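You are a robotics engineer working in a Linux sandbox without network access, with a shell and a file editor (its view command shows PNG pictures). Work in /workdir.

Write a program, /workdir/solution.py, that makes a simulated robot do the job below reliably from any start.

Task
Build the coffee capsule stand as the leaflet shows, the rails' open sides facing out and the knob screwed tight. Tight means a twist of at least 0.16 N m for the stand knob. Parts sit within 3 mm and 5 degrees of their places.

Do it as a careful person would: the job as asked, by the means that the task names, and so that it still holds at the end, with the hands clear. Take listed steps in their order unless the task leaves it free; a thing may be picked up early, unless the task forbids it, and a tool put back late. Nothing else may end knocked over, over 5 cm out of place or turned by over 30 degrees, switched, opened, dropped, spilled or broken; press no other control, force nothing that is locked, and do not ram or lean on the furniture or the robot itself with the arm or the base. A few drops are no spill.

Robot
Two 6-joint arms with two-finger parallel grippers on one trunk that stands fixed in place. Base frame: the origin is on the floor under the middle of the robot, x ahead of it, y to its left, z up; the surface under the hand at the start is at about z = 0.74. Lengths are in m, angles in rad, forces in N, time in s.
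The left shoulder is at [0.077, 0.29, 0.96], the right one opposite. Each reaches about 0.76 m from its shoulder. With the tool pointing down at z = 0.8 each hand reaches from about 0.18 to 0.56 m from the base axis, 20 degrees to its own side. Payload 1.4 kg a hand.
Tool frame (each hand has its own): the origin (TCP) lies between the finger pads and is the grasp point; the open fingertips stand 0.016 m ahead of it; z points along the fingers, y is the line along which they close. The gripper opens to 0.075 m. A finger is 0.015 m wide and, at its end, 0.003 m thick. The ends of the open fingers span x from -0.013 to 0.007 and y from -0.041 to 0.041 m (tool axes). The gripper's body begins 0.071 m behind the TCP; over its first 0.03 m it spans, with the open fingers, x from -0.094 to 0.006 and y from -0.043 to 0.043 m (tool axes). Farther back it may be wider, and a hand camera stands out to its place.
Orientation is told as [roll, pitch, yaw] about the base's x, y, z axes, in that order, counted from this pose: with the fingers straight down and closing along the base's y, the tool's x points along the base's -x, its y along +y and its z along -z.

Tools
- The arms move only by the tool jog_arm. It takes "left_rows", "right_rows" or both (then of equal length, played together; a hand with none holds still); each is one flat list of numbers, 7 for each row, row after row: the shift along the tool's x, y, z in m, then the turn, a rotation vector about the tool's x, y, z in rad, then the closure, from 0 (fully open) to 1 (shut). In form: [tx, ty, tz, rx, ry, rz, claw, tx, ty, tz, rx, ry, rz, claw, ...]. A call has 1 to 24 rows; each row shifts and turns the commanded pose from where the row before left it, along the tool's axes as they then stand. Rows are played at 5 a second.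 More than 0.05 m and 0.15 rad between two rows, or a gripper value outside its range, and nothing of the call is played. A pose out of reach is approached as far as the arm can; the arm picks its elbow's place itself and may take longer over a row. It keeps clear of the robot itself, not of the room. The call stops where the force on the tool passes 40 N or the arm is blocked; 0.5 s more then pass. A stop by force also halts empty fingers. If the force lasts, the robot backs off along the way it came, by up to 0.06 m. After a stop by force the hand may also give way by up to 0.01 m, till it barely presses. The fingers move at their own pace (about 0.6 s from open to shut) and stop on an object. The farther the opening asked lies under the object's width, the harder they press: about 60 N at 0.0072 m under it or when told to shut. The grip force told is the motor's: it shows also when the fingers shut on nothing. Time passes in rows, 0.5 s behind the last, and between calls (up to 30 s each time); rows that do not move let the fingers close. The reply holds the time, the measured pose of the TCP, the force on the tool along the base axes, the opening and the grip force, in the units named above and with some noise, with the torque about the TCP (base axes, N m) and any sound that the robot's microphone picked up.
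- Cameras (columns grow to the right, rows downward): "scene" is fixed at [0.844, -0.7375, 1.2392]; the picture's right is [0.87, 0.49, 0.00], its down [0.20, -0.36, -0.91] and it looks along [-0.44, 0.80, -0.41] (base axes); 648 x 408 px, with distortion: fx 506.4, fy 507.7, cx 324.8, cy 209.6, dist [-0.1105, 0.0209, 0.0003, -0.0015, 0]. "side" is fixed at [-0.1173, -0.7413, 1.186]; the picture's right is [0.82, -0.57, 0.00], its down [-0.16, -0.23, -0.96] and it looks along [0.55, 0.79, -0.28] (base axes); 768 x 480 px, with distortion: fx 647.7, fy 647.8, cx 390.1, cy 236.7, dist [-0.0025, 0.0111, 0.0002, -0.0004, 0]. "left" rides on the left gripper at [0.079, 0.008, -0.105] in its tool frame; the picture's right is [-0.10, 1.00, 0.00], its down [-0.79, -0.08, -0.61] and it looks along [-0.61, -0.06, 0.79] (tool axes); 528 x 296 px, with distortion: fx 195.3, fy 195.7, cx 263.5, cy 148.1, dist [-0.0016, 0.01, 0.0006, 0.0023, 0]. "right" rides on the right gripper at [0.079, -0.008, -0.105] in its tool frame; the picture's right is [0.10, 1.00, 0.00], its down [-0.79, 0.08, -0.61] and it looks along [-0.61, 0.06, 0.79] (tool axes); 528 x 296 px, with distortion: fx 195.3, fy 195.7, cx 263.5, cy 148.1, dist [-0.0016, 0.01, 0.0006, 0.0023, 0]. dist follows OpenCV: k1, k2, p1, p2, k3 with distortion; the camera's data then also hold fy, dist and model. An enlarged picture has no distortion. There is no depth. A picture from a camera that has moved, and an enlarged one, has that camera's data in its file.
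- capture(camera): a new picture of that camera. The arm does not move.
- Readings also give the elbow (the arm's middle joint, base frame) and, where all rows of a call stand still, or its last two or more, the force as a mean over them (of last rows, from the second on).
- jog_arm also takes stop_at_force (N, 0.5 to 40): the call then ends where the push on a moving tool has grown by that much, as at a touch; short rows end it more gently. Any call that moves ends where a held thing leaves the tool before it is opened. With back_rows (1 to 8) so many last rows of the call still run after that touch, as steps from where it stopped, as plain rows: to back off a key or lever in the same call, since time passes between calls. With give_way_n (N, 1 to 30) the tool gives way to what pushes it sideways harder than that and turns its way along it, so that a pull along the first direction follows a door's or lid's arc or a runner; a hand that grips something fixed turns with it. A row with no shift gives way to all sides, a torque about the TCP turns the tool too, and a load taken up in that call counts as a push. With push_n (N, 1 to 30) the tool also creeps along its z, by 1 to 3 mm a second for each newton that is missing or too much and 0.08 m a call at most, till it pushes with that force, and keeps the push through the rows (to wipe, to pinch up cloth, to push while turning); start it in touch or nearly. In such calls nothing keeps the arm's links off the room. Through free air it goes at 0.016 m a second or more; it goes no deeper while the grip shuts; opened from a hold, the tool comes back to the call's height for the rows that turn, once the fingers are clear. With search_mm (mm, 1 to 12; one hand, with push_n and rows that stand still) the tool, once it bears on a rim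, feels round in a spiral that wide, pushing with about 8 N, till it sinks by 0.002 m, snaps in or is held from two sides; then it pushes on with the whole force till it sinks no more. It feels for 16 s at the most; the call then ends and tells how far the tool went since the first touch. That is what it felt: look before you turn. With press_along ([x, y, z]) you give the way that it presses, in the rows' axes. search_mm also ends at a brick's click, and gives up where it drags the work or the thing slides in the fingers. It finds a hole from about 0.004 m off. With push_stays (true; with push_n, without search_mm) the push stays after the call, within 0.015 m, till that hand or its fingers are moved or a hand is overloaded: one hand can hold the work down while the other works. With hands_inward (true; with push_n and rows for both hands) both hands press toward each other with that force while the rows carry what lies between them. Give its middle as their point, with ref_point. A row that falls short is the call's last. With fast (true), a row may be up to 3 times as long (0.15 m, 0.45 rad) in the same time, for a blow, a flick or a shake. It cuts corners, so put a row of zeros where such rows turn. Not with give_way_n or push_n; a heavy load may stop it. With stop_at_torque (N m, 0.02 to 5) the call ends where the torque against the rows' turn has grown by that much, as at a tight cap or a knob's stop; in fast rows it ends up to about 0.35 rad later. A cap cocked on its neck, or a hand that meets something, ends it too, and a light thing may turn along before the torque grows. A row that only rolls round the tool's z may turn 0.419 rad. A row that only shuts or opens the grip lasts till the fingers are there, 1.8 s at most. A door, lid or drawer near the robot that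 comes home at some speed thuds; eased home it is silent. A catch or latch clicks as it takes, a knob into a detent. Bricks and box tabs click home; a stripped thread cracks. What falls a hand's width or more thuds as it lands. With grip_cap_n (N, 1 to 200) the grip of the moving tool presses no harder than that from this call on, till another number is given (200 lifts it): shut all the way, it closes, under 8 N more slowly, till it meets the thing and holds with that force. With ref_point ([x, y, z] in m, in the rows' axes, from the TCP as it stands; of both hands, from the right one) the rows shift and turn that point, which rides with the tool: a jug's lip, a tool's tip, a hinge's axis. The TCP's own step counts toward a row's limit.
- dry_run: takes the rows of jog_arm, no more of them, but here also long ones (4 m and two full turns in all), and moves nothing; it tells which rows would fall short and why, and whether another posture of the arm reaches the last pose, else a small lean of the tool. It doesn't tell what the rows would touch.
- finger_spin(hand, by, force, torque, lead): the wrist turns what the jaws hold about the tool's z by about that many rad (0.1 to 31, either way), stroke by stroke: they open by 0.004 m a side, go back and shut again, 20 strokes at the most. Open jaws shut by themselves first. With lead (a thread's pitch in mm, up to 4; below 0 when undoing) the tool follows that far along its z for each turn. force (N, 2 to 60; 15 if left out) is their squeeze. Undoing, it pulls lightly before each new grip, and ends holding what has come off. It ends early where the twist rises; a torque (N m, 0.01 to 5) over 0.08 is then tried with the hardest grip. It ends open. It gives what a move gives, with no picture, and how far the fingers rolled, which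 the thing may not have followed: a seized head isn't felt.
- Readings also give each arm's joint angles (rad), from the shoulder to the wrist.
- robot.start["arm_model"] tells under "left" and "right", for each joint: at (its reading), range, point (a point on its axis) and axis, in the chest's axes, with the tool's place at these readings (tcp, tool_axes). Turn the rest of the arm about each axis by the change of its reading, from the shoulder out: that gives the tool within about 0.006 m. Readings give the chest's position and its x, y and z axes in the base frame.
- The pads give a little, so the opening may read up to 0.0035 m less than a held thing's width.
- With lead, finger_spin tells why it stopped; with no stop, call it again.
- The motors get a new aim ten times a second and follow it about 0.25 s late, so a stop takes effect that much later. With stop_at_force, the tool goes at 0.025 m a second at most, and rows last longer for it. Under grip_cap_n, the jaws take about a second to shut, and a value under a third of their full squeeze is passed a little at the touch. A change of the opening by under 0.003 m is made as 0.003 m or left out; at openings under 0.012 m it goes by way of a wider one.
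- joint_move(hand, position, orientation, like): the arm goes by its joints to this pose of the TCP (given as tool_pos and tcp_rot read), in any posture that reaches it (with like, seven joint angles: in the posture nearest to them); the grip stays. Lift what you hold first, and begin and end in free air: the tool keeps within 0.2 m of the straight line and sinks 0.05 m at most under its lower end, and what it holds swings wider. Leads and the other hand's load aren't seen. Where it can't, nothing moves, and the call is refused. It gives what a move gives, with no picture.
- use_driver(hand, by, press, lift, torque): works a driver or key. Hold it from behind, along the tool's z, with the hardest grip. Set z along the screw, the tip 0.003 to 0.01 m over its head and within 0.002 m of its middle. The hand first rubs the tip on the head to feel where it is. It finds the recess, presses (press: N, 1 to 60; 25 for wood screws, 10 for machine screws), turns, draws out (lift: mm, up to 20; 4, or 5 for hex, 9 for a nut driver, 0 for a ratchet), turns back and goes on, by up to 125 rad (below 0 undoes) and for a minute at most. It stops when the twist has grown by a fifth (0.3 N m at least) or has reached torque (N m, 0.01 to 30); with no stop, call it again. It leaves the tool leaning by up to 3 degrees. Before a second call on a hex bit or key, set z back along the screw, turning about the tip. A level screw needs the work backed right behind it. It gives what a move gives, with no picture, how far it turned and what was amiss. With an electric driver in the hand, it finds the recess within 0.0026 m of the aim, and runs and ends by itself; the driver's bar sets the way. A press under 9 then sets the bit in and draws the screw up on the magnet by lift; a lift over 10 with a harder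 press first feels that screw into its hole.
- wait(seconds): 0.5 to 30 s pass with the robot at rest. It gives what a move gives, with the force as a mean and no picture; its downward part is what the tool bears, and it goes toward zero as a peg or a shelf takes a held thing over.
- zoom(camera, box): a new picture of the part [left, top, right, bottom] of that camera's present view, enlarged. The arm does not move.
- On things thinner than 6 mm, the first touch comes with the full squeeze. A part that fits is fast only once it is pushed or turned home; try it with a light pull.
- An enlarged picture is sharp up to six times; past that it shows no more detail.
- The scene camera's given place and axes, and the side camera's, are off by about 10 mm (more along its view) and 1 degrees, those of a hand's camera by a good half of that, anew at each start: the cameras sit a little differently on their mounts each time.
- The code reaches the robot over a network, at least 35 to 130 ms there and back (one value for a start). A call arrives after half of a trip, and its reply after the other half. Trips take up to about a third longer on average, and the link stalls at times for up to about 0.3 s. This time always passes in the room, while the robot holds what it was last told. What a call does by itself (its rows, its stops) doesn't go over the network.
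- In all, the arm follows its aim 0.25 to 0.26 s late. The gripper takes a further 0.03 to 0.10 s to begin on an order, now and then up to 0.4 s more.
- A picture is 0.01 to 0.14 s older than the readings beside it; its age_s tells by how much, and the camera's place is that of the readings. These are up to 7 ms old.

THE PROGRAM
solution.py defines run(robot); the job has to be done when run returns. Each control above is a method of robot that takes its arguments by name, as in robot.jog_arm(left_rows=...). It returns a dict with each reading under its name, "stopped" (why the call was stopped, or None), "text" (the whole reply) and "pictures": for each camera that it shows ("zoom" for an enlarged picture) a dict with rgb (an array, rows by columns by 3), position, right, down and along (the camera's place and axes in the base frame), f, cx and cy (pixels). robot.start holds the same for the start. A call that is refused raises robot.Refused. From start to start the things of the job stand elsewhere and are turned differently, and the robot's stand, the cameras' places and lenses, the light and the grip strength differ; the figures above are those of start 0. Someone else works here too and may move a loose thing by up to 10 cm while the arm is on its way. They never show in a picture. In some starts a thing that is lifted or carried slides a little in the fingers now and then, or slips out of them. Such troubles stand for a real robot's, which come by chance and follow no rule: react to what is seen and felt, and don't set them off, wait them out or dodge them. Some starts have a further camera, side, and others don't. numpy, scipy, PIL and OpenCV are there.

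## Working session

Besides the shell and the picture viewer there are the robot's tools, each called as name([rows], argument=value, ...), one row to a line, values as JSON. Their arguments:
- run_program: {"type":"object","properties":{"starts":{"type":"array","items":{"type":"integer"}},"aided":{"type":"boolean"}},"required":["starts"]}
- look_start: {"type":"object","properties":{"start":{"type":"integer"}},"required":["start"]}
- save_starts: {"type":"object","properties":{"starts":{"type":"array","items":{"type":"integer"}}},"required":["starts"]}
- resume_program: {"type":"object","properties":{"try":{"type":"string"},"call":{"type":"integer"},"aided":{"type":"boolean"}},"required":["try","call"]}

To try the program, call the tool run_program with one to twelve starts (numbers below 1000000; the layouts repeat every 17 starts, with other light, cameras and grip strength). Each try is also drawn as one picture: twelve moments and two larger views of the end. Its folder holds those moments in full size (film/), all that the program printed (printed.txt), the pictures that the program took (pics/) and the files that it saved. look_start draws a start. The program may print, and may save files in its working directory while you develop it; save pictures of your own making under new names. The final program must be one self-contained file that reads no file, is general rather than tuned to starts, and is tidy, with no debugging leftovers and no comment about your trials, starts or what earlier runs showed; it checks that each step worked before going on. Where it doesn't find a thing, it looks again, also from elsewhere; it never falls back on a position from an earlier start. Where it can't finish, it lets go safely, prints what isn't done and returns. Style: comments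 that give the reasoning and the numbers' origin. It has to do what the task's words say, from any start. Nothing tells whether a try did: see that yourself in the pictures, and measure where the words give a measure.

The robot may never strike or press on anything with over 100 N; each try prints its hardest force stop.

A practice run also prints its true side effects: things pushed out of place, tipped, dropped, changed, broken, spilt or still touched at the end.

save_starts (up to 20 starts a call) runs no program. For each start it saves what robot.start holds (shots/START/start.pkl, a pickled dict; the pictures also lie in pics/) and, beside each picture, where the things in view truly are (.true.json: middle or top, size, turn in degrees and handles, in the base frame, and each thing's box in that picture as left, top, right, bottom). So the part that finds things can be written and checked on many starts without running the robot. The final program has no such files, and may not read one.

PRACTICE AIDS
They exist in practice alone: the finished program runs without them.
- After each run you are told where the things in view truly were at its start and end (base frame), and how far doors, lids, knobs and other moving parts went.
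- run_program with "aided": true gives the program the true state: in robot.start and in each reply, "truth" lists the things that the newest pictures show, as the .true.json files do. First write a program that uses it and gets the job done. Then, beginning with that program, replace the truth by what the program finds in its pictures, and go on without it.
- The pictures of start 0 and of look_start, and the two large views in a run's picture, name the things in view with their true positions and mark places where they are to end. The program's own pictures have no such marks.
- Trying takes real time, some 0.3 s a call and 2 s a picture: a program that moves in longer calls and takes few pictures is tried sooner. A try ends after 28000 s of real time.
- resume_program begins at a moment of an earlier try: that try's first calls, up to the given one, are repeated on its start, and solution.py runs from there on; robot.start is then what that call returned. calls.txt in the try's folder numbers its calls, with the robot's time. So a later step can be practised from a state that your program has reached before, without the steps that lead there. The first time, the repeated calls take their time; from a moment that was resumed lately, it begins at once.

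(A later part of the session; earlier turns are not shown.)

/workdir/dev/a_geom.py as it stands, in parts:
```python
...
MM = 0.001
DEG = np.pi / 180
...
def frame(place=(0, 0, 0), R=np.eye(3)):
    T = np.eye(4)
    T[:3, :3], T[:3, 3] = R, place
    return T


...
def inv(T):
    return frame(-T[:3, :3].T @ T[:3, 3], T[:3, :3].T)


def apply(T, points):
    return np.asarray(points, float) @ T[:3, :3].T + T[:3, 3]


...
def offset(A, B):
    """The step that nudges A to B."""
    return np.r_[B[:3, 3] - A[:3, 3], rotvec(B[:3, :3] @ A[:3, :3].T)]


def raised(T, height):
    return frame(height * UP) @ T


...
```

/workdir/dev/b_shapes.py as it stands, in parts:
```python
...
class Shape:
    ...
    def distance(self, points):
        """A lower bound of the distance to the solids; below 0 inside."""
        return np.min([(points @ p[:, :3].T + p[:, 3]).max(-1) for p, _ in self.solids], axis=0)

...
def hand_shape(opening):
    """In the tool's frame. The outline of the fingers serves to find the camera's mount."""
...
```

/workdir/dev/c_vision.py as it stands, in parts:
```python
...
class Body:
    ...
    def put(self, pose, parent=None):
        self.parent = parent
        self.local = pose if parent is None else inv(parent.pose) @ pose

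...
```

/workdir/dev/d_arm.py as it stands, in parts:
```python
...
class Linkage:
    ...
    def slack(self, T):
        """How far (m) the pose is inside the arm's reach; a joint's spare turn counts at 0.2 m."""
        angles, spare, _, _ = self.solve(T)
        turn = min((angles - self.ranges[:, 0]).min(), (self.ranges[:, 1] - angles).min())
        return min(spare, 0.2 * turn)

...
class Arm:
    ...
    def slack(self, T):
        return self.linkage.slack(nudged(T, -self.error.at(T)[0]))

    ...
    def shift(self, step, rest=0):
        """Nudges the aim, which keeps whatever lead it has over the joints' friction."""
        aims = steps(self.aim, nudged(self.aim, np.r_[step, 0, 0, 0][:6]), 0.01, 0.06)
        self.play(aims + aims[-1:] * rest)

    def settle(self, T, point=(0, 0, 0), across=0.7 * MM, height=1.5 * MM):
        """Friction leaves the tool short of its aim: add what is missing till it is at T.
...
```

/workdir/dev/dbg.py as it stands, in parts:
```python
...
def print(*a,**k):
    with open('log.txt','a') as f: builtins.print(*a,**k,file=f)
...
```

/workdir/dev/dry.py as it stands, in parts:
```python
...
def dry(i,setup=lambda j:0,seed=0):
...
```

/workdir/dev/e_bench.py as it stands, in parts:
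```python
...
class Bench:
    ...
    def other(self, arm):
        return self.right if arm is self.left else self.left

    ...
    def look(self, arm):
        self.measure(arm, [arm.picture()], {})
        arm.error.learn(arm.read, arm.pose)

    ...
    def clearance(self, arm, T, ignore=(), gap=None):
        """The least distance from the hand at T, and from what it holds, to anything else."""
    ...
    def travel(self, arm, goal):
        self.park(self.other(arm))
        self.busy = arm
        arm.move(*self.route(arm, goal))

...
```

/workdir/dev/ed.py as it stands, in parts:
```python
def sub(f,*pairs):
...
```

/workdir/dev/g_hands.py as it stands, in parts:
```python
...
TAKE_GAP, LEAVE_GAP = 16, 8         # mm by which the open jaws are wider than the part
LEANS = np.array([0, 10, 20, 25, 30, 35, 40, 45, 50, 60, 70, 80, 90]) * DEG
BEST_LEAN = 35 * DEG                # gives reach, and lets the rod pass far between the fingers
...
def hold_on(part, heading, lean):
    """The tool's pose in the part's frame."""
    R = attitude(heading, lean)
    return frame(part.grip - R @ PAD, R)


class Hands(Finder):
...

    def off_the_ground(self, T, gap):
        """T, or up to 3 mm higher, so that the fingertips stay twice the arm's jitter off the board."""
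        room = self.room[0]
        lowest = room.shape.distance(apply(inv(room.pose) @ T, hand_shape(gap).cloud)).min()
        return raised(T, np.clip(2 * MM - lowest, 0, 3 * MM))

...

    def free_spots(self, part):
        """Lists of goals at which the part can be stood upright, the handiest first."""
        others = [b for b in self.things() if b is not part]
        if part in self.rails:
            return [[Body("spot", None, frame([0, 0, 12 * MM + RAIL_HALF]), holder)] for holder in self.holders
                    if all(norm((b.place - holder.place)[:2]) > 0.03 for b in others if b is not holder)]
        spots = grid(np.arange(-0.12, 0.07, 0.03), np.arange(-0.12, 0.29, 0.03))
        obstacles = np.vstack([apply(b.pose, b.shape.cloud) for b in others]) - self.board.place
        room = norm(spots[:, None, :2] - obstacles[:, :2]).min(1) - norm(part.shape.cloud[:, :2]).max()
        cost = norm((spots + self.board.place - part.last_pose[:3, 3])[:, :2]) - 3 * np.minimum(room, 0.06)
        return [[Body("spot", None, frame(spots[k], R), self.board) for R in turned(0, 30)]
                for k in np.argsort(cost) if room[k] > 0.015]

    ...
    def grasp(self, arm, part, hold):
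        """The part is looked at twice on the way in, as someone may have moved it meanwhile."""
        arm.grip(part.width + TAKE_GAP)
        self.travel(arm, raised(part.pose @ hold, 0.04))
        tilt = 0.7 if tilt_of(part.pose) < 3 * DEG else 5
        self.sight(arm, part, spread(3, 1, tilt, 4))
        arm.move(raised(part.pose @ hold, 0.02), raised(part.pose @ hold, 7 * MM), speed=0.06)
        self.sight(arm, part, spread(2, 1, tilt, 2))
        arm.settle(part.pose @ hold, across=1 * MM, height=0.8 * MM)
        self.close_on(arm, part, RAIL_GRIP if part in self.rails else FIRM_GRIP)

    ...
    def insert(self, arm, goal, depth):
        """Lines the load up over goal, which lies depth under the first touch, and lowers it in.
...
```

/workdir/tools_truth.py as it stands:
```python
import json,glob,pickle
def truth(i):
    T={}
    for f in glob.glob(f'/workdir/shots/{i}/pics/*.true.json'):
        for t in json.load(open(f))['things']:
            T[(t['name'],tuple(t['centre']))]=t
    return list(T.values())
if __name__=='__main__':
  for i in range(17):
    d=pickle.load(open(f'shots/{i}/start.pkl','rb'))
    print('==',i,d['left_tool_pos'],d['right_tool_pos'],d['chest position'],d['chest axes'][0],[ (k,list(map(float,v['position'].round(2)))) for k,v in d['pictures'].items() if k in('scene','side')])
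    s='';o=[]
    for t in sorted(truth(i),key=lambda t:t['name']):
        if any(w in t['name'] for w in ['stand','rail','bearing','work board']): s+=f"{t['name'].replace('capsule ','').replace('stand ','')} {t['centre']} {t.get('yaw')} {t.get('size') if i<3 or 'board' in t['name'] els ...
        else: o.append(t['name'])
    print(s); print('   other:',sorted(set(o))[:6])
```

```bash
cd /workdir; cat dev/h_job.py
```

```text
# ---------------------------------------------------------------------------
# The job, in the leaflet's order
# ---------------------------------------------------------------------------

RUNNING_GRIP = 18       # N; the knob slips in it at about 0.2 N m, which spares the thread
TIGHT = 0.16            # N m, from the task
ENOUGH = 1.3 * TIGHT    # as measured, which is uncertain by about 0.03 N m


class Job(Hands):
    def __init__(self, robot):
        super().__init__(robot)
        self.twist = 0.0

    def seats(self, part):
        """Where the part may go. A rail's open side, its -x, faces away from the rod."""
        if part in self.rails:
            slots = [Body("slot", None, frame(R=R) @ frame([-SLOT_RADIUS, 0, PLATE + RAIL_HALF]), self.black)
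                     for R in turned(0, 90)]
            return [s for s in slots if not any(r.seat and norm(r.place - s.place) < 0.02 for r in self.rails)]
        height = {self.ring: RING_SEAT, self.black: BLACK_SEAT, self.cream: CREAM_SEAT, self.knob: KNOB_START}[part]
        if part is self.cream:
            return [Body("seat", None, upright(height * UP, bearing_of(self.black.local[:3, 0]) + k * np.pi / 2),
                         self.foot) for k in range(4)]
        return [Body("seat", None, frame(height * UP, R), self.foot) for R in turned(0, 30)]

    def sits_in(self, part, seat):
        """Within the task's 3 mm and 5 degrees, less a margin for the measurement."""
        miss = offset(seat.pose, part.pose)
        if part is self.knob:
            return self.on_rod(part) and (miss[2] < -1 * MM or tilt_of(part.pose) < 4.5 * DEG)
        if self.on_rod(part):
            miss[:2] = 0
        if part in (self.ring, self.black):
            miss[3:] = tilt_of(part.pose), 0, 0
        return norm(miss[:3]) < 2.5 * MM and norm(miss[3:]) < 4.5 * DEG

    def build_in(self, part):
        """Counts the part as built in, if it is in one of its seats."""
        part.seat = None
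        seat = next((s for s in self.seats(part) if self.sits_in(part, s)), None)
        if seat:
            self.suppose(part, seat)
        else:
            part.put(part.pose)
        return seat is not None

    def suppose(self, part, seat):
        """Takes the part to be right in the seat; on the rod it keeps its turn, the knob its height."""
        part.put(part.pose, seat.parent)
        local = seat.local if part in self.rails else frame(seat.local[:3, 3], part.local[:3, :3])
        part.seat, part.local = seat, frame(part.local[2, 3] * UP) if part is self.knob else local

    def inspect(self, arm, part=None):
        """From a hand's width off, checks the stand, its rails and the part that was just let go."""
        heading, height = arm.toward(self.foot.place), 0.235 if part is self.cream or self.cream.seat else 0.175
        views = [frame(self.foot.place - back * level(heading) + height * UP, attitude(heading, 18 * DEG))
                 for back in (0.1, 0.13, 0.16, 0.2)]
        self.travel(arm, next((T for T in views if arm.slack(T) > 0.015), views[-1]))
        arm.grip(WIDE_OPEN)
        if part:
            part.seat = None
            self.suppose(part, min(self.seats(part), key=lambda s: norm(s.place - part.place)))
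        if part is None or part in self.rails:
            # Loaded on one side, the black disc rocks by up to 3 degrees and takes the rails along.
            loose = {p: 3 * doubt for p, doubt in self.looseness().items()}
            try:
                self.sight(arm, self.top(), loose[self.top()], others=loose, least=0.45)
            except Trouble:
                self.foot.lose()
                raise
        checked = {rail: spread(1, 0.5, 1, 2) for rail in self.rails if rail.seat}
        if part:
            checked[part] = spread(2 if part in self.rails else 0.2, 3, 2, 5)
        if checked:
            main = part or min(checked, key=lambda r: norm(r.place - arm.camera.place))
            closer = np.vstack([p.outline for p in (checked if main in self.rails else [main])])
            traces = self.sight(arm, main, checked[main], closer, self.looseness() | checked, least=-1)
            for p in checked:
                hidden = p is not part and sum(len(t.points) for t in traces if t.body is p) < 60
                if not (hidden or share_met(traces, p) > 0.55) or not self.build_in(p):
                    p.lose()
        for p in checked:
            if not p.seat:
                raise Trouble(f"the {p.name} is not in its seat")

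    def top(self):
        """What the stand is best told by."""
        return next((disc for disc in (self.cream, self.black) if disc.seat), self.foot)

    def find_stand(self):
        top = self.top()
        probe, local = Part(top.name, top.shape, top.rests), frame() if top is self.foot else top.local
        probe.last_pose = (self.board.pose if self.foot.last_pose is None else self.foot.last_pose) @ local
        self.search(probe, self.busy, height=local[2, 3])
        self.foot.put(upright([*probe.place[:2], BOARD_Z], bearing_of((probe.pose @ inv(local))[:3, 0])))
        loose = self.looseness() | {self.foot: spread(3, 0.01, 0.01, 0.01)}
        self.sight(self.busy, top, loose[top], others=loose, least=0.45)

    def arc(self, T, angle):
        """Poses that take T round the rod."""
        rod = self.foot.place
        return [upright(rod, a) @ frame(-rod) @ T for a in np.linspace(0, angle, int(abs(angle) / 0.125) + 2)[1:]]

    def swept_slot(self):
        """Where a rail is left, so that the next slot, a quarter turn on, faces the right arm."""
        heading = self.right.toward(self.foot.place) - 45 * DEG
        return upright(self.foot.place + BLACK_SEAT * UP, heading) @ frame([-SLOT_RADIUS, 0, PLATE + RAIL_HALF])

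    def turn_carousel(self, arm, angle):
        """The black disc runs on its bearing, so a rail in its slot serves as a crank."""
        arm.relax()
        arm.move(*self.arc(raised(arm.pose, -2 * MM), angle))
        self.black.local = upright((0, 0, 0), angle) @ self.black.local

    def bring_slot_round(self):
        """Takes a rail that is already in and turns the carousel on by it, as far as a hand can."""
        for angle, rail in itertools.product(np.array([-70, -45, -25]) * DEG, [r for r in self.rails if r.seat]):
            plan = self.plan(rail, rail.pose, [Body("slot", None, self.arc(rail.pose, angle)[-1])], 0)
            if plan:
                arm, hold, _ = plan
                self.grasp(arm, rail, hold)
                self.turn_carousel(arm, angle)
                self.let_go(arm)
                self.rise(arm)
                return self.inspect(arm, rail)
        raise Trouble("no free slot can be reached")

    def mount(self, part):
        """One try at getting the part from where it lies into its seat."""
        part.last_pose = part.pose
        goals, depth, also = self.seats(part), TAB, []
        if part in (self.ring, self.black):
            # These two are on the rod once they are past its shoulder, 10 mm under its top.
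            for goal in goals:
                goal.local[2, 3] = ROD_TOP - 0.018
        if part not in self.rails:
            depth = ROD_TOP - goals[0].local[2, 3]
        elif len(goals) > 1:
            also = [self.swept_slot()]
        rise = depth + 0.02
        plan = self.plan(part, part.pose, goals, rise, also)
        if not plan and also:
            also, plan = [], self.plan(part, part.pose, goals, rise)
        if not plan:
            return self.make_reachable(part, goals, rise)
        arm, hold, goal = plan
        self.grasp(arm, part, hold)
        self.carry(arm, raised(goal.pose, rise))
        if part is self.knob:
            self.start_thread(arm, goal, depth)
            return self.screw(arm)
        sag = self.insert(arm, goal, depth)
        if also:
            self.turn_carousel(arm, wrap(bearing_of(also[0][:3, 0]) - bearing_of(goal.pose[:3, 0])))
        if part in (self.ring, self.black):
            self.slide_down(arm, sag)
        else:
            self.let_go(arm)
        self.rise(arm)
        self.inspect(arm, part)

    def slide_down(self, arm, sag):
        """Leads the part down till the rod nears the gripper's body, 73 mm behind the pads.

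        From there the rod guides it to its seat.
        """
        part = arm.load
        height = ROD_TOP - part.grip[2] - min(0.07 / np.cos(lean_of(arm.pose)), 0.1)
        yaw = bearing_of(part.pose[:3, 0])
        while height < ROD_TOP - 0.02:
            goal = upright(self.foot.place + height * UP, yaw)
            T = goal @ inv(part.local)
            if arm.slack(T) > 0.005 and self.clearance(arm, T, [part, self.foot], part.width + TAKE_GAP) > 6 * MM:
                self.lower(arm, goal, sag, 0.012)
                break
            height += 0.005
        self.let_go(arm, TAKE_GAP)
        part.put(upright(part.place, yaw))

    def make_reachable(self, part, goals, rise):
        """No one hold serves both ends: stand the part somewhere from where one does."""
        if part in self.rails and tilt_of(part.pose) < 10 * DEG and part.parent is self.board:
            return self.bring_slot_round()
        for spots in self.free_spots(part)[:24:1 if part in self.rails else 2]:
            plan = self.plan(part, part.pose, spots, 0.03)
            if plan and (part in self.rails or self.plan(part, plan[2].pose, goals, rise)):
                arm, hold, spot = plan
                self.grasp(arm, part, hold)
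                return self.set_down(arm, spot)
        raise Trouble(f"the {part.name} can't be taken where it lies")

    # -- the knob --

    def knob_grip(self, heading, lean):
        return frame([*self.foot.place[:2], self.knob.place[2]]) @ hold_on(self.knob, heading, lean)

    def stroke_for(self, arm):
        """(half the stroke, lean): the widest turn about the rod that the leaning hand can make.

        An upright hand, which finger_spin would need, seldom reaches the top of the rod.
        """
        middle = arm.toward(self.foot.place)
        away = [self.knob, self.foot, self.cream, self.other(arm).hand, self.other(arm).wrist]
        for half, lean in itertools.product(np.arange(55, 14, -5) * DEG, np.array([35, 40, 45, 50]) * DEG):
            ends = [self.knob_grip(middle + k * half, lean) for k in (-1, 0, 1)]
            if all(arm.slack(T) > 0.02 and self.clearance(arm, T, away) > 0.008 for T in ends):
                return half, lean
        return 0, 0

    def twist_read(self, arm):
        """The torque against a clockwise turn, with the wrist's own friction in it."""
        return float(arm.value("torque")[2])

    def sight_knob(self, arm):
        self.sight(arm, self.knob, spread(0.2, 1, 0.5, 0.01), others=self.looseness())

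    def leave_knob(self, arm):
        self.let_go(arm, 12)
        self.knob.put(frame([*self.foot.place[:2], self.knob.place[2]]), self.foot)

    def start_thread(self, arm, goal, depth):
        """Sets the knob on the stud and turns it in the same grip, till it withstands a light pull."""
        for _ in range(3):
            self.insert(arm, goal, depth)
            T = frame([*self.foot.place[:2], self.knob.place[2]], goal.pose[:3, :3]) @ inv(self.knob.local)
            way = [T, *itertools.takewhile(lambda T: arm.slack(T) > 0.01, self.arc(T, -60 * DEG))]
            arm.move(*[arm.linkage.pressing(T, 1.5) for T in way])
            arm.move(arm.linkage.pressing(way[-1], -2.5))
            caught = self.knob.place[2] < BOARD_Z + ROD_TOP + 1 * MM
            if caught:
                self.leave_knob(arm)
                return self.rise(arm)
            arm.move(raised(T, 0.015))
        raise Trouble("the knob's thread does not catch")

    def screw(self, arm):
        """Runs the knob down stroke by stroke, about six turns of a 1 mm thread, then tightens it."""
        arm = max(self.arms, key=lambda a: (self.stroke_for(a)[0], -self.stroke_for(a)[1], a is arm))
        (half, lean), middle = self.stroke_for(arm), arm.toward(self.foot.place)
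        if not half:
            raise Trouble("no hand can turn the knob")
        arm.grip(self.knob.width + 12)
        self.travel(arm, raised(self.knob_grip(middle, lean), 0.025))
        # A look at both ends of the stroke, so that the hand circles the rod without pulling at it.
        for turn, height in ((0, 0.025), (0, 0), (-half, 0)):
            arm.move(*self.arc(raised(self.knob_grip(middle, lean), height), turn), speed=0.06)
            self.sight_knob(arm)
        heights, running = [], []
        while len(heights) < 9 or heights[-9] - heights[-1] > 0.5 * MM:
            arm.move(*self.arc(self.knob_grip(heading_of(arm.pose), lean), wrap(middle + half - heading_of(arm.pose))))
            self.sight_knob(arm)
            heights.append(self.knob.local[2, 3])
            arm.settle(self.knob_grip(middle + half, lean), across=1 * MM)
            self.close_on(arm, self.knob, RUNNING_GRIP)
            # Near the seat the stroke goes in pieces, to end soon after the twist has risen.
            near = heights[-1] < KNOB_SEAT + 1.2 * MM
            way = [arm.linkage.pressing(T, 0.7) for T in self.arc(self.knob_grip(middle + half, lean), -2 * half)]
            for piece in np.array_split(way, min(8, len(way)) if near else 1):
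                arm.move(*piece, rest=2)
                running.append(self.twist_read(arm))
                if near and running[-1] > 0.14 and self.tighten(arm, np.clip(np.median(running), 0.04, 0.1)):
                    self.leave_knob(arm)
                    self.rise(arm)
                    return self.inspect(arm, self.knob)
            self.leave_knob(arm)
        raise Trouble("the knob does not run down its thread")

    def tighten(self, arm, friction):
        """Winds the soft wrist up a little at a time, to nearly twice the twist asked for.

        The hand presses down meanwhile, or the foot would turn on the mat at about 0.3 N m.
        friction is what the torque read while the knob ran free.
        """
        arm.relax()
        arm.grip(0, 55)
        T, twists, wanted = arm.pose, [0.0, 0.0], 1.8 * TIGHT
        while len(twists) < 30 and min(twists[-2:]) < wanted and arm.slack(T) > 0.01:
            T = self.arc(T, -max(wanted + 0.08 - twists[-1], 0) / Linkage.STIFFNESS[-1])[-1]
            arm.move(arm.linkage.pressing(T, 4), speed=0.04, rest=3)
            twists.append(self.twist_read(arm) - friction)
        self.twist = max(min(pair) for pair in itertools.pairwise(twists))
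        arm.relax()
        arm.grip(0, RUNNING_GRIP)
        return self.twist > ENOUGH

    # -- the whole --

    def to_do(self):
        return [p for p in self.parts[1:] if not p.seat or (p is self.knob and self.twist < ENOUGH)]

    def advance(self):
        """Finds what is lost, then goes at the first part that is not yet built in."""
        part = self.to_do()[0]
        if not self.foot.known:
            self.find_stand()
        # Large things first: once known, their hubs and rims can't be taken for the small ones.
        for lost in sorted(self.parts, key=lambda p: -p.shape.radius):
            if not lost.known:
                near_stand = lost.last_pose is not None and norm((lost.last_pose[:3, 3] - self.foot.place)[:2]) < 0.05
                self.search(lost, self.busy, [seat.pose for seat in self.seats(lost)[:3] if near_stand])
        if not self.build_in(part):
            self.mount(part)
        elif part is self.knob:
            part.seat = None
            self.screw(self.busy)

    def empty(self, arm):
        """What is well down the rod, or on its thread, is let go there; all else is put aside."""
        part = arm.load
        if arm.holding:
            depth = {self.ring: 0.015, self.black: 0.015, self.knob: 0.002}.get(part, np.inf)
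            if self.on_rod(part) and part.place[2] < BOARD_Z + ROD_TOP - depth:
                self.let_go(arm)
            else:
                self.put_aside(arm)
        elif part:
            part.lose()
            arm.load = None
        self.rise(arm)

    def recover(self):
        """Empties the hand, checks the stand and forgets the part, so that it is looked for afresh."""
        self.empty(self.busy)
        for part in self.to_do()[:1]:
            part.lose()
        if self.foot.known:
            self.inspect(self.busy)

    def build(self):
        self.find_board()
        troubled = False
        for _ in range(30):
            try:
                if troubled:
                    self.recover()
                    troubled = False
                if not self.to_do():
                    return
                self.advance()
            except Trouble as trouble:
                print(f"Trying again: {trouble}.")
                troubled = True
        raise Trouble("too many tries have failed")


def run(robot):
    job = Job(robot)
    try:
        job.build()
        print(f"The stand is built; the knob took {job.twist:.2f} N m.")
    except (Trouble, Hopeless) as trouble:
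        print(f"Stopped, as {trouble}. Not done: " + ", ".join(p.name for p in job.to_do()))
    for arm in job.arms:
        job.park(arm)
```

```bash
cd /workdir; cat dev/dbg.py dev/dry.py dev/t13.py dev/mk.sh dev/ed.py lg; ls runs | tail -30
```

```text
# ======================= development aids (not part of the final program) =======================
import os, time, pickle
np.set_printoptions(precision=2,suppress=True,linewidth=200)
import builtins
def print(*a,**k):
    with open('log.txt','a') as f: builtins.print(*a,**k,file=f)
SC=np.r_[[MM]*3,[DEG]*3]
class Abort(BaseException): pass
class Spy:
    def __init__(s,r): s.r=r; s.start=r.start; s.Refused=r.Refused; s.n=0; s.bad=0; s.truth=r.start.get('truth'); s.t0=time.time()
    def __getattr__(s,name):
        def call(**k):
            if s.bad>6 or s.n>1100: raise Abort()
            s.n+=1; r=getattr(s.r,name)(**k)
            if r.get('truth'): s.truth=r['truth']
            if name!='zoom':
                x=[l for l in r['text'].split('\n') if not l.startswith(('left_','right_','chest','time_s','taken','head pan')) and 'joints allow' not in l and not l.startswith('stops so far')]
                if x: print(f'   [{s.n}] ',' | '.join(x)[:400])
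            return r
        return call
def tru(word):
    return [(t['centre'],t.get('yaw'),t.get('tilt')) for t in SPY.truth or [] if word in t['name']]
def draw(view,traces):
    im=(255*(view.rgb/255.)**.8).astype(np.uint8)
    for t in traces:
        if t.view is view:
            for p,h in zip(t.pixels,t.hits()):
                x,y=np.round(p).astype(int)
                if 0<=x<im.shape[1] and 0<=y<im.shape[0]: im[y,x]=(0,255,255) if h else (255,0,255)
    return im
def snap(traces,tag=''):
    V=list(dict.fromkeys(t.view for t in traces)); os.makedirs('d',exist_ok=True)
    if V:
        im=np.hstack([draw(v,traces) for v in V]); cv2.putText(im,f'{SPY.n} {tag}',(4,290),0,.5,(255,255,0),1); cv2.imwrite(f'd/{SPY.n:04d}{tag}.png',im[...,::-1])
def outside(cam,X,size,tag):
    p=SPY.start['pictures'].get(cam)
    if p is None: return
    c=apply(inv(campose0(p)),X); K=np.array([[p['f'],0,p['cx']],[0,p['fy'],p['cy']],[0,0,1]])
    (u,v)=cv2.projectPoints(c[None],np.zeros(3),np.zeros(3),K,np.array(p['dist'],float))[0].ravel(); r=size/2*p['f']/c[2]; h,w=p['rgb'].shape[:2]
    try: im=SPY.zoom(camera=cam,box=[max(0,u-r),max(0,v-r),min(w,u+r),min(h,v+r)])['pictures']['zoom']['rgb'].copy()
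    except SPY.Refused: return
    os.makedirs('d',exist_ok=True); cv2.putText(im,f'{SPY.n} {tag}',(4,20),0,.6,(255,255,0),1); cv2.imwrite(f'd/o{SPY.n:04d}{tag}.png',im[...,::-1])
campose0=camera_pose

import traceback
np.set_printoptions(precision=1)
def st(arm): return f"{arm.side[0]} lead {arm.lead[:3]/MM} gap {arm.opening:.1f}"
def ps(p): return f'{p.name} {p.place/MM} tilt {tilt_of(p.pose)/DEG:.1f} yaw {bearing_of(p.pose[:3,0])/DEG:.0f}' if p.known else p.name+' lost'
def spy(cls,name,after):
    f=getattr(cls,name)
    def g(s,*a,**k):
        t=time.process_time(); r=f(s,*a,**k); x=after(s,r,*a); t=time.process_time()-t
        if x: print(f'[{SPY.n}] {name}',' '.join(str(x).split()),f'({t:.0f}s)' if t>2 else '')
        return r
    setattr(cls,name,g)
_meas=Bench.measure
def bodies_of(s): return [s.board,*s.parts,s.left.hand,s.right.hand,s.left.camera,s.right.camera]
def record(s,arm,views,parts):
    B=bodies_of(s)
    with open('states.pkl','ab') as f: pickle.dump(dict(n=SPY.n,arm=arm.side,views=len(views),state=[(b.local,B.index(b.parent) if b.parent else None) for b in B],parts={B.index(p):d for p,d in parts.items()},
        load=[a.load and B.index(a.load) for a in s.arms],read=arm.read,err=arm.error.at(arm.read),opening=[a.opening for a in s.arms]),f)
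def meas(s,arm,views,parts):
    record(s,arm,views,parts); T=arm.pose; P={p:p.local for p in parts or {}}; tr=_meas(s,arm,views,parts); snap(tr)
    names=list(dict.fromkeys(x.body for x in tr if x.body.name!='holder')); d=lambda a,b:'%.1f/%.1f'%(norm(offset(a,b)[:3])/MM,norm(offset(a,b)[3:])/DEG)
    print(f'  [{SPY.n}] look',arm.side[0],d(T,arm.pose),' '.join(f"{'*'*(b is arm.load)}{b.name[:5]}:{100*share_met(tr,b):.0f}"+(f'({d(P[b],b.local)})' if b in P else '') for b in names))
    return tr
Bench.measure=meas
def note(s,view,part,traces,merit):
    print(f'  [{SPY.n}] try',ps(part),f'{merit:.2f}',len(traces[0].points) if traces else 0)
    if merit>.7: snap(traces,f'c{merit*100:.0f}')
Finder.note=note
spy(Finder,'first_fix',lambda s,r,arm,*a:f'{r} {offset(arm.read,arm.pose)/SC} mat {arm.mat_colour}')
spy(Bench,'find_mount',lambda s,r,arm:f'{r} {offset(arm.told_mount,arm.camera.local)/SC}')
spy(Finder,'find_board',lambda s,r:f'{s.board.place/MM}')
spy(Finder,'search',lambda s,r,p,*a:ps(p))
spy(Hands,'plan',lambda s,r,p,start,*a:f'{p.name} '+(f'{r[0].side} lean {lean_of(r[1])/DEG:.0f} from {wrap(heading_of(start@r[1]))/DEG:.0f} to {r[2].name} {wrap(heading_of(r[2].pose@r[1]))/DEG:.0f}' if r else 'NONE'))
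spy(Hands,'grasp',lambda s,r,arm,p,h:st(arm)+f' off {offset(h,inv(p.local))/SC}')
spy(Hands,'lower',lambda s,r,arm,*a:f'{r/MM:.1f} '+st(arm))
spy(Job,'start_thread',lambda s,r,arm,*a:f'{s.knob.local[2,3]/MM:.1f}')
spy(Job,'find_stand',lambda s,r:ps(s.foot))
spy(Hands,'put_aside',lambda s,r,arm:'.')
spy(Job,'turn_carousel',lambda s,r,arm,a:f'{a/DEG:.0f} '+st(arm))
spy(Job,'twist_read',lambda s,r,arm:f'{r} lead {arm.lead[5]/DEG:.1f} h {heading_of(arm.pose)/DEG:.1f} at {(s.knob.place-s.foot.place)/MM} F {arm.value("ft_force")}')
spy(Job,'tighten',lambda s,r,arm,f:f'{r} {s.twist:.2f} friction {f}')
spy(Job,'inspect',lambda s,r,arm,p:ps(p)+' | '+' '.join(f'{offset(q.seat.local,q.local)/SC}' for q in [p]))
_ti=Trouble.__init__
def ti(s,*a):
    SPY.bad+=1; _ti(s,*a); print(f'[{SPY.n}] TROUBLE',*a,'<'.join(f.name for f in traceback.extract_stack()[-2:4:-1] if f.name!='g')[:90])
Trouble.__init__=ti
_run=run
def run(robot):
    global SPY
    SPY=Spy(robot)
    try: _run(SPY)
    except Abort: print('ABORT')
    finally: print('cpu %.0f wall %.0f'%(time.process_time(),time.time()-SPY.t0))
"""kinematic dry run with perfect vision"""
import pickle,glob,json,time,sys,traceback
sys.path.insert(0,'/workdir')
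exec(''.join(open(f).read() for f in sorted(glob.glob('/workdir/dev/[a-h]_*.py'))))
np.set_printoptions(precision=0,suppress=True,linewidth=200)
from tools_truth import truth
class Mock:
    class Refused(Exception): pass
    def __init__(s,i):
        s.start=pickle.load(open(f'/workdir/shots/{i}/start.pkl','rb')); s.n=0; s.rows=0; s.T={}; s.worst=(1,); s.slack=1
    def jog_arm(s,**k):
        side='left' if 'left_rows' in k else 'right'; arm=getattr(s.job,side); T=s.T.get(side,arm.read); s.n+=1
        for r in np.reshape(k[side+'_rows'],(-1,7)):
            assert norm(r[:3])<=.05 and norm(r[3:6])<=.15,r
            T=T@frame(r[:3],rot(r[3:6])); s.rows+=1; s.slack=min(s.slack,arm.linkage.slack(T))
        s.T[side]=T; w=(1-r[6])*75
        if w==0: w=min((p for p in s.job.parts[1:] if p.known),key=lambda p:norm(p.outline-apply(T,PAD)).min()+.1*norm(p.place-apply(T,PAD))).width if not arm.load else arm.load.width
        tq=.4 if s.job.knob.known and s.job.knob.place[2]<BOARD_Z+KNOB_SEAT-.002 else .05
        return {'stopped':None,side+'_tool_pos':T[:3,3],side+'_tcp_rot':Rotation.from_matrix(T[:3,:3]@FINGERS_DOWN).as_euler('xyz'),side+'_grip_width':w*MM,side+'_torque':[0,0,tq]}
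share_met=lambda *a:1.0
Arm.picture=lambda s,p=None:None
class Dry(Job):
    log=[]
    def find_board(s):
        s.board.local=frame([*s.true['foot'][:2,3],BOARD_Z])
        for a in s.arms: a.move(frame([.34,a.sign*.28,1],attitude(-a.sign*45*DEG,20*DEG)))
        s.setup(s)
    def measure(s,*a): return []
    def search(s,p,arm,expected=(),height=0):
        if p.last_pose is None or p.name=='foot':
            p.put(s.true[p.name])
            if p is s.ring:
                o=list(s.viewpoints(s.board.place+CELLS[:2])); a,T,_=o[s.rng.integers(len(o))]; s.travel(a,T)
        else: p.put(p.last_pose)
    def lower(s,arm,goal,sag,stride=.005):
        Job.lower(s,arm,goal,sag,.02) if goal[2,3]>.7 else 0
        floor=BOARD_Z-(arm.load.shape.cloud@goal[2,:3]).min()
        arm.move(raised(goal,max(.004,floor-goal[2,3]))@inv(arm.load.local)); return .004
    def sight_knob(s,arm): s.knob.local[2,3]=max(KNOB_SEAT,s.kz); s.kz-=.0006
    def leave_knob(s,arm): Job.leave_knob(s,arm); s.knob.local[2,3]=max(KNOB_SEAT,s.kz); arm.move(s.knob_grip(heading_of(arm.pose),35*DEG))
    def start_thread(s,arm,goal,depth):
        s.kz=KNOB_START; P=Linkage.pressing; Linkage.pressing=lambda l,T,p,t=0:P(l,T,max(p,0),t)
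        try: Job.start_thread(s,arm,goal,depth)
        finally: Linkage.pressing=P
    def plan(s,p,*a,**k):
        r=Job.plan(s,p,*a,**k); s.log.append(p.name[:2]+(f':{r[0].side[0]}{lean_of(r[1])/DEG:.0f}{r[2].name[:2]}' if r else '-')); return r
    def recover(s):
        s.bad+=1
        if s.bad>3: raise Hopeless('dry')
        Job.recover(s)
def dry(i,setup=lambda j:0,seed=0):
    m=Mock(i); j=m.job=Dry(m); j.log=[]; j.bad=0; j.setup=setup; j.rng=np.random.default_rng(seed); j.true={'foot':frame([.41,.05,BOARD_Z] if i==10 else [.46,-.05,BOARD_Z])}
    for t in truth(i):
        for name,word,dz in (('foot','foot',0),('bearing','bearing',0),('black disc','black',0),('cream disc','cream',0),('knob','knob',0)):
            if word in t['name']:
                j.true[name]=upright([*t['centre'][:2],BOARD_Z],t.get('yaw',0)*DEG*(name!='foot'))
                if t.get('tilt',0)>20: j.true[name]=frame([t['centre'][0]+.003,t['centre'][1],.750],rot([0,-40*DEG,0]))
    t=time.time()
    try: j.build(); [j.park(a) for a in j.arms]; res='ok'
    except (Trouble,Hopeless) as e: res='FAIL '+str(e)
    log=' '.join(k+(f'x{n}' if n>1 else '') for k,n in ((k,len(list(g))) for k,g in itertools.groupby(j.log)))
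    print(i,res,m.n,'%.0fs'%(time.time()-t),'slack %.0f'%(m.slack/MM),log,flush=True); return j
if __name__=='__main__':
    for i in map(int,sys.argv[1:]): dry(i,seed=i)
from dry import *
class Stop(Exception): pass
def setup(j):
    for p in j.parts:
        if p.name!='rail': p.put(j.true[p.name])
    P=j.ring
    for arm in j.arms:
        away=[P,j.other(arm).hand,j.other(arm).wrist]
        print(arm.side,*['%7d'%l for l in (-10,0,10,20,25,30,35,40,45,50)])
        for h in range(-120,121,15):
            o=[]
            for l in (-10,0,10,20,25,30,35,40,45,50):
                T=frame(P.place)@hold_on(P,h*DEG,l*DEG); s=arm.slack(raised(T,.04))/MM
                o.append('%3d/%3d'%(s,j.clearance(arm,raised(T,.004),away,48)/MM) if s>0 else '       ')
            if ''.join(o).strip(): print('%4d'%h,*o)
        print('rod ',*['%7d'%(max(arm.slack(frame(j.foot.place+(ROD_TOP+.02)*UP)@hold_on(P,h*DEG,l*DEG)) for h in range(-90,91,15))/MM) for l in (-10,0,10,20,25,30,35,40,45,50)])
    raise Stop
try: dry(16,setup)
except Stop: pass
#!/bin/bash
cd /workdir/dev; cat [a-h]_*.py "$@" > ../solution.py; python3 -m py_compile ../solution.py
def sub(f,*pairs):
    s=open(f).read()
    for a,b in zip(pairs[::2],pairs[1::2]):
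        if isinstance(a,tuple):
            i=s.index(a[0]); j=s.index(a[1],i) if a[1] else len(s); s=s[:i]+b+s[j:]
        else:
            assert a in s,(f,a); s=s.replace(a,b)
    open(f,'w').write(s)
#!/bin/bash
# lg RUN : short log
grep -v "^  \[.*\] \(look\|try\)\|twist_read\|^Trying" /workdir/runs/$1/log.txt | sed 's/  */ /g' | cut -c1-${2:-170}
002_start1
003_start15
003_start4
004_start1
005_start12
005_start3
005_start7
006_start12
006_start13
007_start12
008_start12
008_start3
008_start7
009_start12
010_start12
011_start12
012_start0
012_start1
012_start11
012_start2
012_start4
012_start5
012_start6
012_start8
```

```bash
cd /workdir/dev; python3 t13.py; ls ../shots/16/pics; python3 -c "
import sys; sys.path.insert(0,'/workdir')
from tools_truth import truth
for t in truth(16): print(t['name'][:40],t['centre'],t.get('yaw'),t.get('tilt'))"
```

```text
left     -10       0      10      20      25      30      35      40      45      50
 -90                                                                  10/ -1  24/ -4
 -75                                                          15/  1  33/ -1  50/ -4
 -60                                                   7/  3  27/  1  47/  2  65/ -2
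 -45                                                   9/  1  30/  0  50/  0  69/ -2
 -30                                                   4/ -2  24/ -3  43/ -2  61/ -2
 -15                                                           9/ -2  26/ -2  42/ -2
   0                                                                          11/ -2
rod      -41     -67     -91     -50     -29      -7      14      36      58      80
right     -10       0      10      20      25      30      35      40      45      50
-105  13/ -2   1/ -2                                                                
 -90  69/ -3  56/ -2  41/ -2  24/ -2  15/ -2   4/ -3                                
 -75  80/ -2  83/ -1  82/ -1  78/ -1  70/ -1  61/ -1  51/ -2  40/  1  28/ -1  13/ -4
 -60  59/ -3  72/ -2  82/ -2  90/ -2  93/ -1  96/ -1  97/  3  98/  1  97/  2  89/ -2
 -45  39/ -2  61/ -2  82/ -1 102/ -3 111/ -2 119/ -1 127/  1 134/  0 141/  0 139/ -2
 -30  23/ -2  53/ -2  82/ -2 111/ -2 126/ -2 140/ -2 153/ -2 166/ -3 178/ -2 162/ -2
 -15  11/ -1  46/ -1  82/ -1 119/ -1 138/ -2 156/ -2 174/ -2 191/ -2 189/ -2 174/ -2
   0          42/ -1  82/ -1 124/ -1 145/ -1 166/ -1 187/ -1 190/ -1 171/ -1 154/ -2
  15          40/ -3  82/ -1 126/ -1 149/ -2 171/ -2 193/ -2 184/ -2 164/ -2 146/ -3
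  30          41/ -2  82/ -2 125/ -2 147/ -1 169/ -2 190/ -3 187/ -2 168/ -1 150/ -2
  45   8/ -2  44/ -2  82/ -2 121/ -3 141/ -2 160/ -2 179/ -3 198/ -2 182/ -3 166/ -2
  60  19/ -3  50/ -1  82/ -1 114/ -2 130/ -2 146/ -2 161/ -2 176/ -2 188/ -3 173/ -4
  75  34/  0  58/  1  82/ -2 105/ -3 116/ -2 126/ -3 136/ -1 145/ -2 154/ -3 145/ -3
  90  52/  0  68/  0  82/  0  94/ -2  99/ -2 104/ -2 107/ -2 110/ -2 112/ -3 113/ -2
 105  73/ -2  79/ -2  82/  0  82/ -2  81/ -2  80/ -2  72/ -2  62/ -2  50/ -3  37/ -3
 120  87/ -3  73/ -1  59/ -1  42/ -2  33/ -2  23/ -2  12/ -2                        
rod      -44     -53     -42      -1      19      41      63      85     107     129
000_left.json
000_left.png
000_left.true.json
000_right.json
000_right.png
000_right.true.json
000_scene.json
000_scene.png
000_scene.true.json
000_side.json
000_side.png
000_side.true.json
thrust bearing [0.483, -0.167, 0.756] 165.0 0
black stand disc [0.347, 0.203, 0.764] 88.0 0
capsule rail [0.528, -0.22, 0.821] -90.0 0
capsule rail [0.528, -0.32, 0.821] -90.0 0
capsule rail [0.428, -0.22, 0.821] -90.0 0
capsule rail [0.428, -0.32, 0.821] -90.0 0
cream stand disc [0.348, 0.031, 0.764] 8.0 0
stand knob [0.399, -0.127, 0.763] -141.0 0
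green work board [0.48, -0.05, 0.752] -90.0 0
capsule stand foot [0.51, -0.05, 0.845] -90.0 0
letter box door of flat 8 [0.342, -0.646, 1.007] None None
letter flap of flat 8 [0.342, -0.646, 1.04] None None
letter box door of flat 6 [0.342, -0.646, 1.132] None None
letter flap of flat 6 [0.342, -0.646, 1.165] None None
letter box lock of flat 7 [0.512, -0.66, 0.99] None None
letter box lock of flat 5 [0.512, -0.66, 1.115] None None
```

```bash
cd /workdir; python3 -c "
import cv2,json
im=cv2.imread('shots/16/pics/000_scene.png'); print(im.shape)
t=json.load(open('shots/16/pics/000_scene.true.json'))
print([ (x['name'],x.get('box')) for x in (t if isinstance(t,list) else t.get('things',t.get('truth')))][:10])
im2=cv2.imread('shots/16/pics/000_right.png')
cv2.imwrite('v/a.png',cv2.resize(im2,None,fx=2,fy=2,interpolation=cv2.INTER_CUBIC))
"
```

```text
(408, 648, 3)
[('thrust bearing', [334, 232, 349, 243]), ('black stand disc', [181, 311, 241, 371]), ('capsule rail', [335, 167, 356, 225]), ('capsule rail', [367, 158, 388, 212]), ('capsule rail', [367, 180, 390, 241]), ('capsule rail', [398, 169, 422, 227]), ('cream stand disc', [320, 276, 348, 323]), ('stand knob', [348, 249, 363, 264]), ('green work board', [100, 195, 467, 384]), ('capsule stand foot', [317, 241, 320, 257])]
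```

View /workdir/v/a.png

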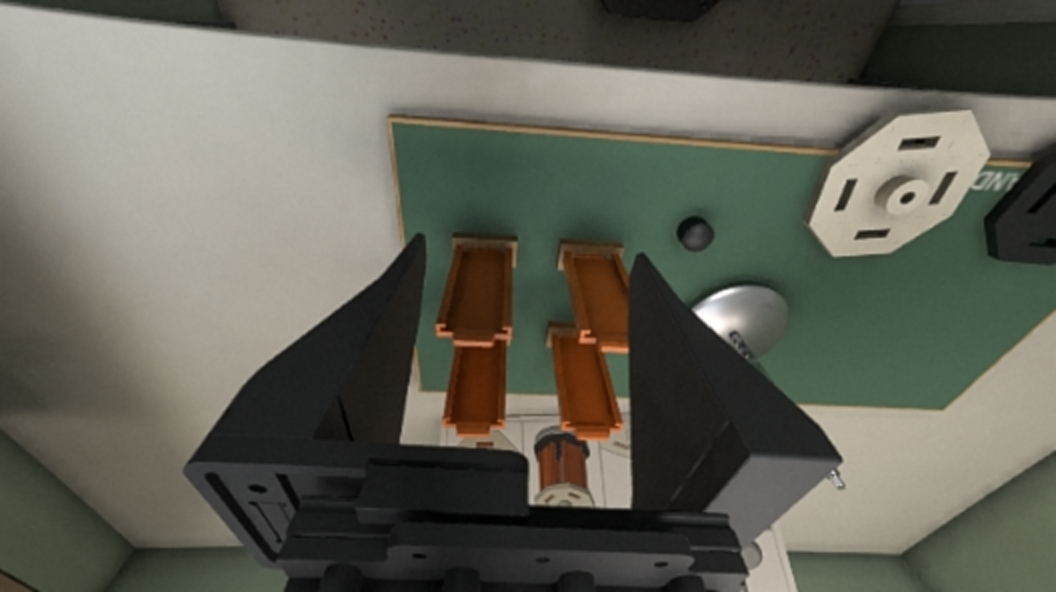

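```bash
cd /workdir/dev; cat > t13.py <<'E'
from dry import *
class Stop(Exception): pass
def setup(j):
    for p in j.parts:
        if p.name!='rail': p.put(j.true[p.name])
    P=j.ring; arm=j.right
    away=[P,j.other(arm).hand,j.other(arm).wrist,j.room[0]]
    L=(-30,-20,-10,0,10,20,25,30,35,40,45,50)
    print(arm.side,*['%7d'%l for l in L])
    for h in [*range(-80,-39,4),*range(70,121,5)]:
        o=[]
        for l in L:
            T=frame(P.place)@hold_on(P,h*DEG,l*DEG); s=arm.slack(raised(T,.04))/MM
            o.append('%3d/%3d'%(s,j.clearance(arm,raised(T,.004),away,48)/MM) if s>0 else '       ')
        if ''.join(o).strip(): print('%4d'%h,*o)
    raise Stop
try: dry(16,setup)
except Stop: pass
E
python3 t13.py
```

```text
right     -30     -20     -10       0      10      20      25      30      35      40      45      50
 -80  82/ -3  86/ -2  88/ -2  86/ -2  76/ -2  60/ -1  51/ -2  42/ -1  31/  0  19/  0   6/ -1        
 -76  71/ -3  78/ -3  82/ -2  83/ -1  82/ -1  75/ -1  67/ -1  57/ -1  47/ -2  36/  0  23/ -1   9/ -4
 -72  59/ -2  69/ -2  76/ -2  80/ -2  82/ -1  81/ -1  79/ -2  73/ -2  64/  0  53/  1  41/  1  28/ -4
 -68  49/ -3  61/ -3  70/ -2  77/ -1  82/ -1  84/ -1  84/ -1  83/ -1  80/  1  71/  2  60/  1  47/  2
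 -64  38/ -2  52/ -3  64/ -2  74/ -2  82/ -1  87/ -3  89/ -1  89/ -2  89/  1  88/  1  79/  2  68/  1
 -60  28/ -3  44/ -3  59/ -3  72/ -2  82/ -2  90/ -2  93/ -1  96/ -1  97/  3  98/  1  97/  2  89/  1
 -56  18/ -2  37/ -2  53/ -2  69/ -2  82/ -2  93/ -1  98/ -2 102/ -1 105/  2 108/  1 109/  2 110/  2
 -52   1/ -3  29/ -2  48/ -2  66/ -2  82/ -1  96/ -2 103/ -1 108/  1 113/  1 117/  2 121/  2 123/  2
 -48          22/ -2  43/ -1  63/ -2  82/ -1  99/ -1 107/ -1 114/  0 121/  0 127/  1 132/  1 136/  1
 -44          15/ -2  38/ -2  61/ -2  82/ -1 102/ -2 112/ -1 120/ -1 129/  1 136/  0 143/  1 140/  0
 -40           7/ -3  34/ -1  58/ -1  82/ -1 105/ -1 116/ -2 126/  0 136/  0 145/  0 154/ -1 145/  0
  70                  28/  0  55/ -1  82/ -3 108/ -2 121/ -2 133/ -2 145/ -2 156/ -2 167/ -2 153/ -3
  75           7/ -3  34/  0  58/  1  82/ -2 105/ -3 116/ -2 126/ -3 136/ -1 145/ -2 154/ -3 145/ -3
  80          17/ -2  40/ -2  61/  0  82/ -1 102/ -2 111/ -1 119/ -2 127/ -2 134/ -2 141/ -2 139/ -3
  85          26/ -2  46/ -1  65/  0  82/ -2  98/ -2 105/ -3 111/ -2 117/ -2 122/ -3 126/ -2 130/ -3
  90  16/ -1  35/ -3  52/  0  68/  0  82/  0  94/ -2  99/ -2 104/ -2 107/ -2 110/ -2 112/ -3 113/ -2
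  95  28/ -1  44/ -1  59/  0  72/  0  82/  1  90/ -3  93/ -2  96/ -2  97/ -2  98/ -2  97/ -3  89/ -3
 100  41/ -2  54/ -2  66/ -2  75/  2  82/  0  86/ -2  87/ -3  88/ -2  87/ -2  84/ -1  74/ -2  62/ -4
 105  54/ -2  65/ -2  73/ -2  79/ -2  82/  0  82/ -2  81/ -2  80/ -2  72/ -2  62/ -2  50/ -3  37/ -3
 110  68/  5  76/  6  80/ -1  83/  0  82/ -2  78/ -2  70/ -2  61/ -3  51/ -2  40/ -2  28/ -2  13/ -3
 115  82/  5  86/  6  88/ -2  86/ -1  76/ -2  60/ -2  51/ -2  42/ -2  31/ -2  19/ -2   6/ -3        
 120  96/  4  98/  8  87/ -3  73/ -1  59/ -1  42/ -2  33/ -2  23/ -2  12/ -2                        
```

```bash
cd /workdir/dev; cat > /tmp/e.py <<'E'
from ed import sub
sub('g_hands.py',
'LEANS = np.array([0, 10,','LEANS = np.array([-30, -20, -10, 0, 10,',
('    def off_the_ground','    def free_spots'),
'''    def room_at(self, arm, part, T, gap):
        """The hand's clearance at T from all but the part and the other arm, which will make way."""
        return self.clearance(arm, T, [part, self.room[0], self.other(arm).hand, self.other(arm).wrist], gap)

    def over_ground(self, arm, T, gap):
        room = self.room[0]
        cloud = np.vstack([hand_shape(gap).cloud, arm.wrist.shape.cloud])
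        return room.shape.distance(apply(inv(room.pose) @ T, cloud)).min()

    def plan(self, part, start, goals, rise, also=()):
        """(arm, hold, goal) to take the part from start to rise over one of the goals, or None.

        also lists further poses of the part that the same hold has to reach.
        """
        options, take, leave = [], part.width + TAKE_GAP, part.width + LEAVE_GAP
        headings = np.arange(0, 360, 180 if part in self.rails else 15) * DEG
        for arm, heading, lean in itertools.product(self.arms, headings, LEANS):
            hold = hold_on(part, heading, lean)
            strain = sum(self.strain(arm, T @ hold) for T in (raised(start, 0.04), *also))
            if (start @ hold)[2, 2] < -0.5 and strain < np.inf:
                strains = strain + np.array([self.strain(arm, raised(goal.pose, rise) @ hold) for goal in goals])
                options.append((strains, arm, hold))
        best, least = None, np.inf
        for strains, arm, hold in sorted(options, key=lambda option: option[0].min()):
            if strains.min() >= least:
                break
            # The grip may go up to 3 mm higher, to keep twice the arm's jitter off the board.
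            lack = max(0, 2 * MM - self.over_ground(arm, start @ hold, take))
            pick = raised(start @ hold, lack)
            room = self.room_at(arm, part, pick, take) if lack < 3 * MM and arm.slack(pick) > 0.008 else 0
            for k in np.argsort(strains) if room > 2 * MM else ():
                cost, end = strains[k] + 3 * MM / room, raised(goals[k].pose @ hold, 4 * MM)
                if cost < least and min(self.room_at(arm, part, end, leave), self.over_ground(arm, end, leave)) > 3 * MM:
                    best, least = (arm, inv(start) @ pick, goals[k]), cost
        return best

''',
'''        self.travel(arm, raised(part.pose @ hold, 0.04))
        tilt =''',
'''        # Between tall neighbours the hand goes down in stages, and finds its bearings at each.
        stages = [raised(part.pose @ hold, 0.04)]
        while self.clearance(arm, stages[0], [part]) < 0.012 and arm.slack(raised(stages[0], 0.04)) > 0.012:
            stages.insert(0, raised(stages[0], 0.04))
        self.travel(arm, stages[0])
        for here, there in itertools.pairwise(stages):
            self.look(arm)
            arm.settle(here, across=2 * MM, height=5 * MM)
            arm.shift(offset(here, there), rest=1)
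        tilt =''')
E
PYTHONPATH=. python3 /tmp/e.py; nproc; (for i in $(seq 0 16); do echo $i; done) | OMP_NUM_THREADS=1 OPENBLAS_NUM_THREADS=1 xargs -P 4 -n 1 python3 dry.py 2>&1 | sort -n
```

```text
2
0 ok 230 21s slack 3 be:r35se bl:l40se ra:r35sl ra:r40sl ra:r35sl ra:r40sl cr:l40se kn:l35se
1 ok 229 20s slack 12 be:r35se bl:r40se ra:r25sl ra:r35sl ra:r25sl ra:r35sl cr:l40se kn:l40se
2 ok 243 22s slack -3 be:l35se bl:r45se ra:r40slx4 cr:l45se kn:r45se
3 ok 239 19s slack 5 be:r35se bl:r45se ra:r35sl ra:r40sl ra:r35sl ra:r40sl cr:l40se kn:r45se
4 ok 237 18s slack 19 be:r35se bl:r40se ra:r35slx4 cr:l45se kn:r35se
5 ok 240 17s slack 21 be:r70se bl:l35se ra:r35sl ra:r40sl ra:r35sl ra:r40sl cr:l40se kn:r40se
6 ok 236 19s slack 23 be:r35se bl:r40se ra:r35slx4 cr:l45se kn:r40se
7 ok 232 18s slack 4 be:l35se bl:l40se ra:r35sl ra:r40sl ra:r35sl ra:r40sl cr:l40se kn:r40se
8 ok 232 18s slack 4 be:r35se bl:l45se ra:r40slx4 cr:l50se kn:r40se
9 ok 234 20s slack 21 be:r70se bl:l40se ra:r35sl ra:r40sl ra:r35sl ra:r40sl cr:l40se kn:r40se
10 ok 239 20s slack -6 be:r35se bl:l35se ra:r25sl ra:r40sl ra:r25sl ra:r35sl cr:l35se kn:r45se
11 ok 229 22s slack 8 be:l35se bl:l35se ra:l40sl ra:r50slx3 cr:l40se kn:l40se
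12 ok 230 23s slack 3 be:l35se bl:l35se ra:r35sl ra:r40sl ra:r35sl ra:r40sl cr:l40se kn:l35se
13 ok 230 26s slack 20 be:l35se bl:l35se ra:l40sl ra:r50slx3 cr:l40se kn:l40se
14 ok 238 24s slack 27 be:r35se bl:r40se ra:r35slx4 cr:l45se kn:r35se
15 ok 230 22s slack 19 be:l35se bl:l35se ra:r35sl ra:r40sl ra:r35sl ra:r40sl cr:l40se kn:l45se
16 ok 229 14s slack 4 be:r35se bl:r40se ra:r40slx4 cr:r40se kn:r40se
```

```bash
cd /workdir/dev; python3 - <<'E'
from ed import sub
sub('dry.py',"s.rows+=1; s.slack=min(s.slack,arm.linkage.slack(T))","""s.rows+=1
            if arm.linkage.slack(T)<s.slack: s.slack=arm.linkage.slack(T); s.where='<'.join(f.name for f in traceback.extract_stack()[-3:-7:-1])""",
"'slack %.0f'%(m.slack/MM),","'slack %.0f'%(m.slack/MM),m.where if m.slack<.006 else '',")
E
(for i in 0 2 3 10 12 16; do echo $i; done) | OMP_NUM_THREADS=1 OPENBLAS_NUM_THREADS=1 xargs -P 2 -n 1 python3 dry.py 2>&1 | sort -n | cut -c1-100
```

```text
0 ok 230 10s slack 3 move<rise<start_thread<start_thread be:r35se bl:l40se ra:r35sl ra:r40sl ra:r35s
2 ok 243 11s slack -3 move<leave_knob<start_thread<start_thread be:l35se bl:r45se ra:r40slx4 cr:l45s
3 ok 239 10s slack 5 move<rise<start_thread<start_thread be:r35se bl:r45se ra:r35sl ra:r40sl ra:r35s
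10 ok 239 10s slack -6 move<leave_knob<start_thread<start_thread be:r35se bl:l35se ra:r25sl ra:r40sl
12 ok 230 10s slack 3 move<rise<start_thread<start_thread be:l35se bl:l35se ra:r35sl ra:r40sl ra:r35
16 ok 229 11s slack 4 move<rise<start_thread<start_thread be:r35se bl:r40se ra:r40slx4 cr:r40se kn:r
```

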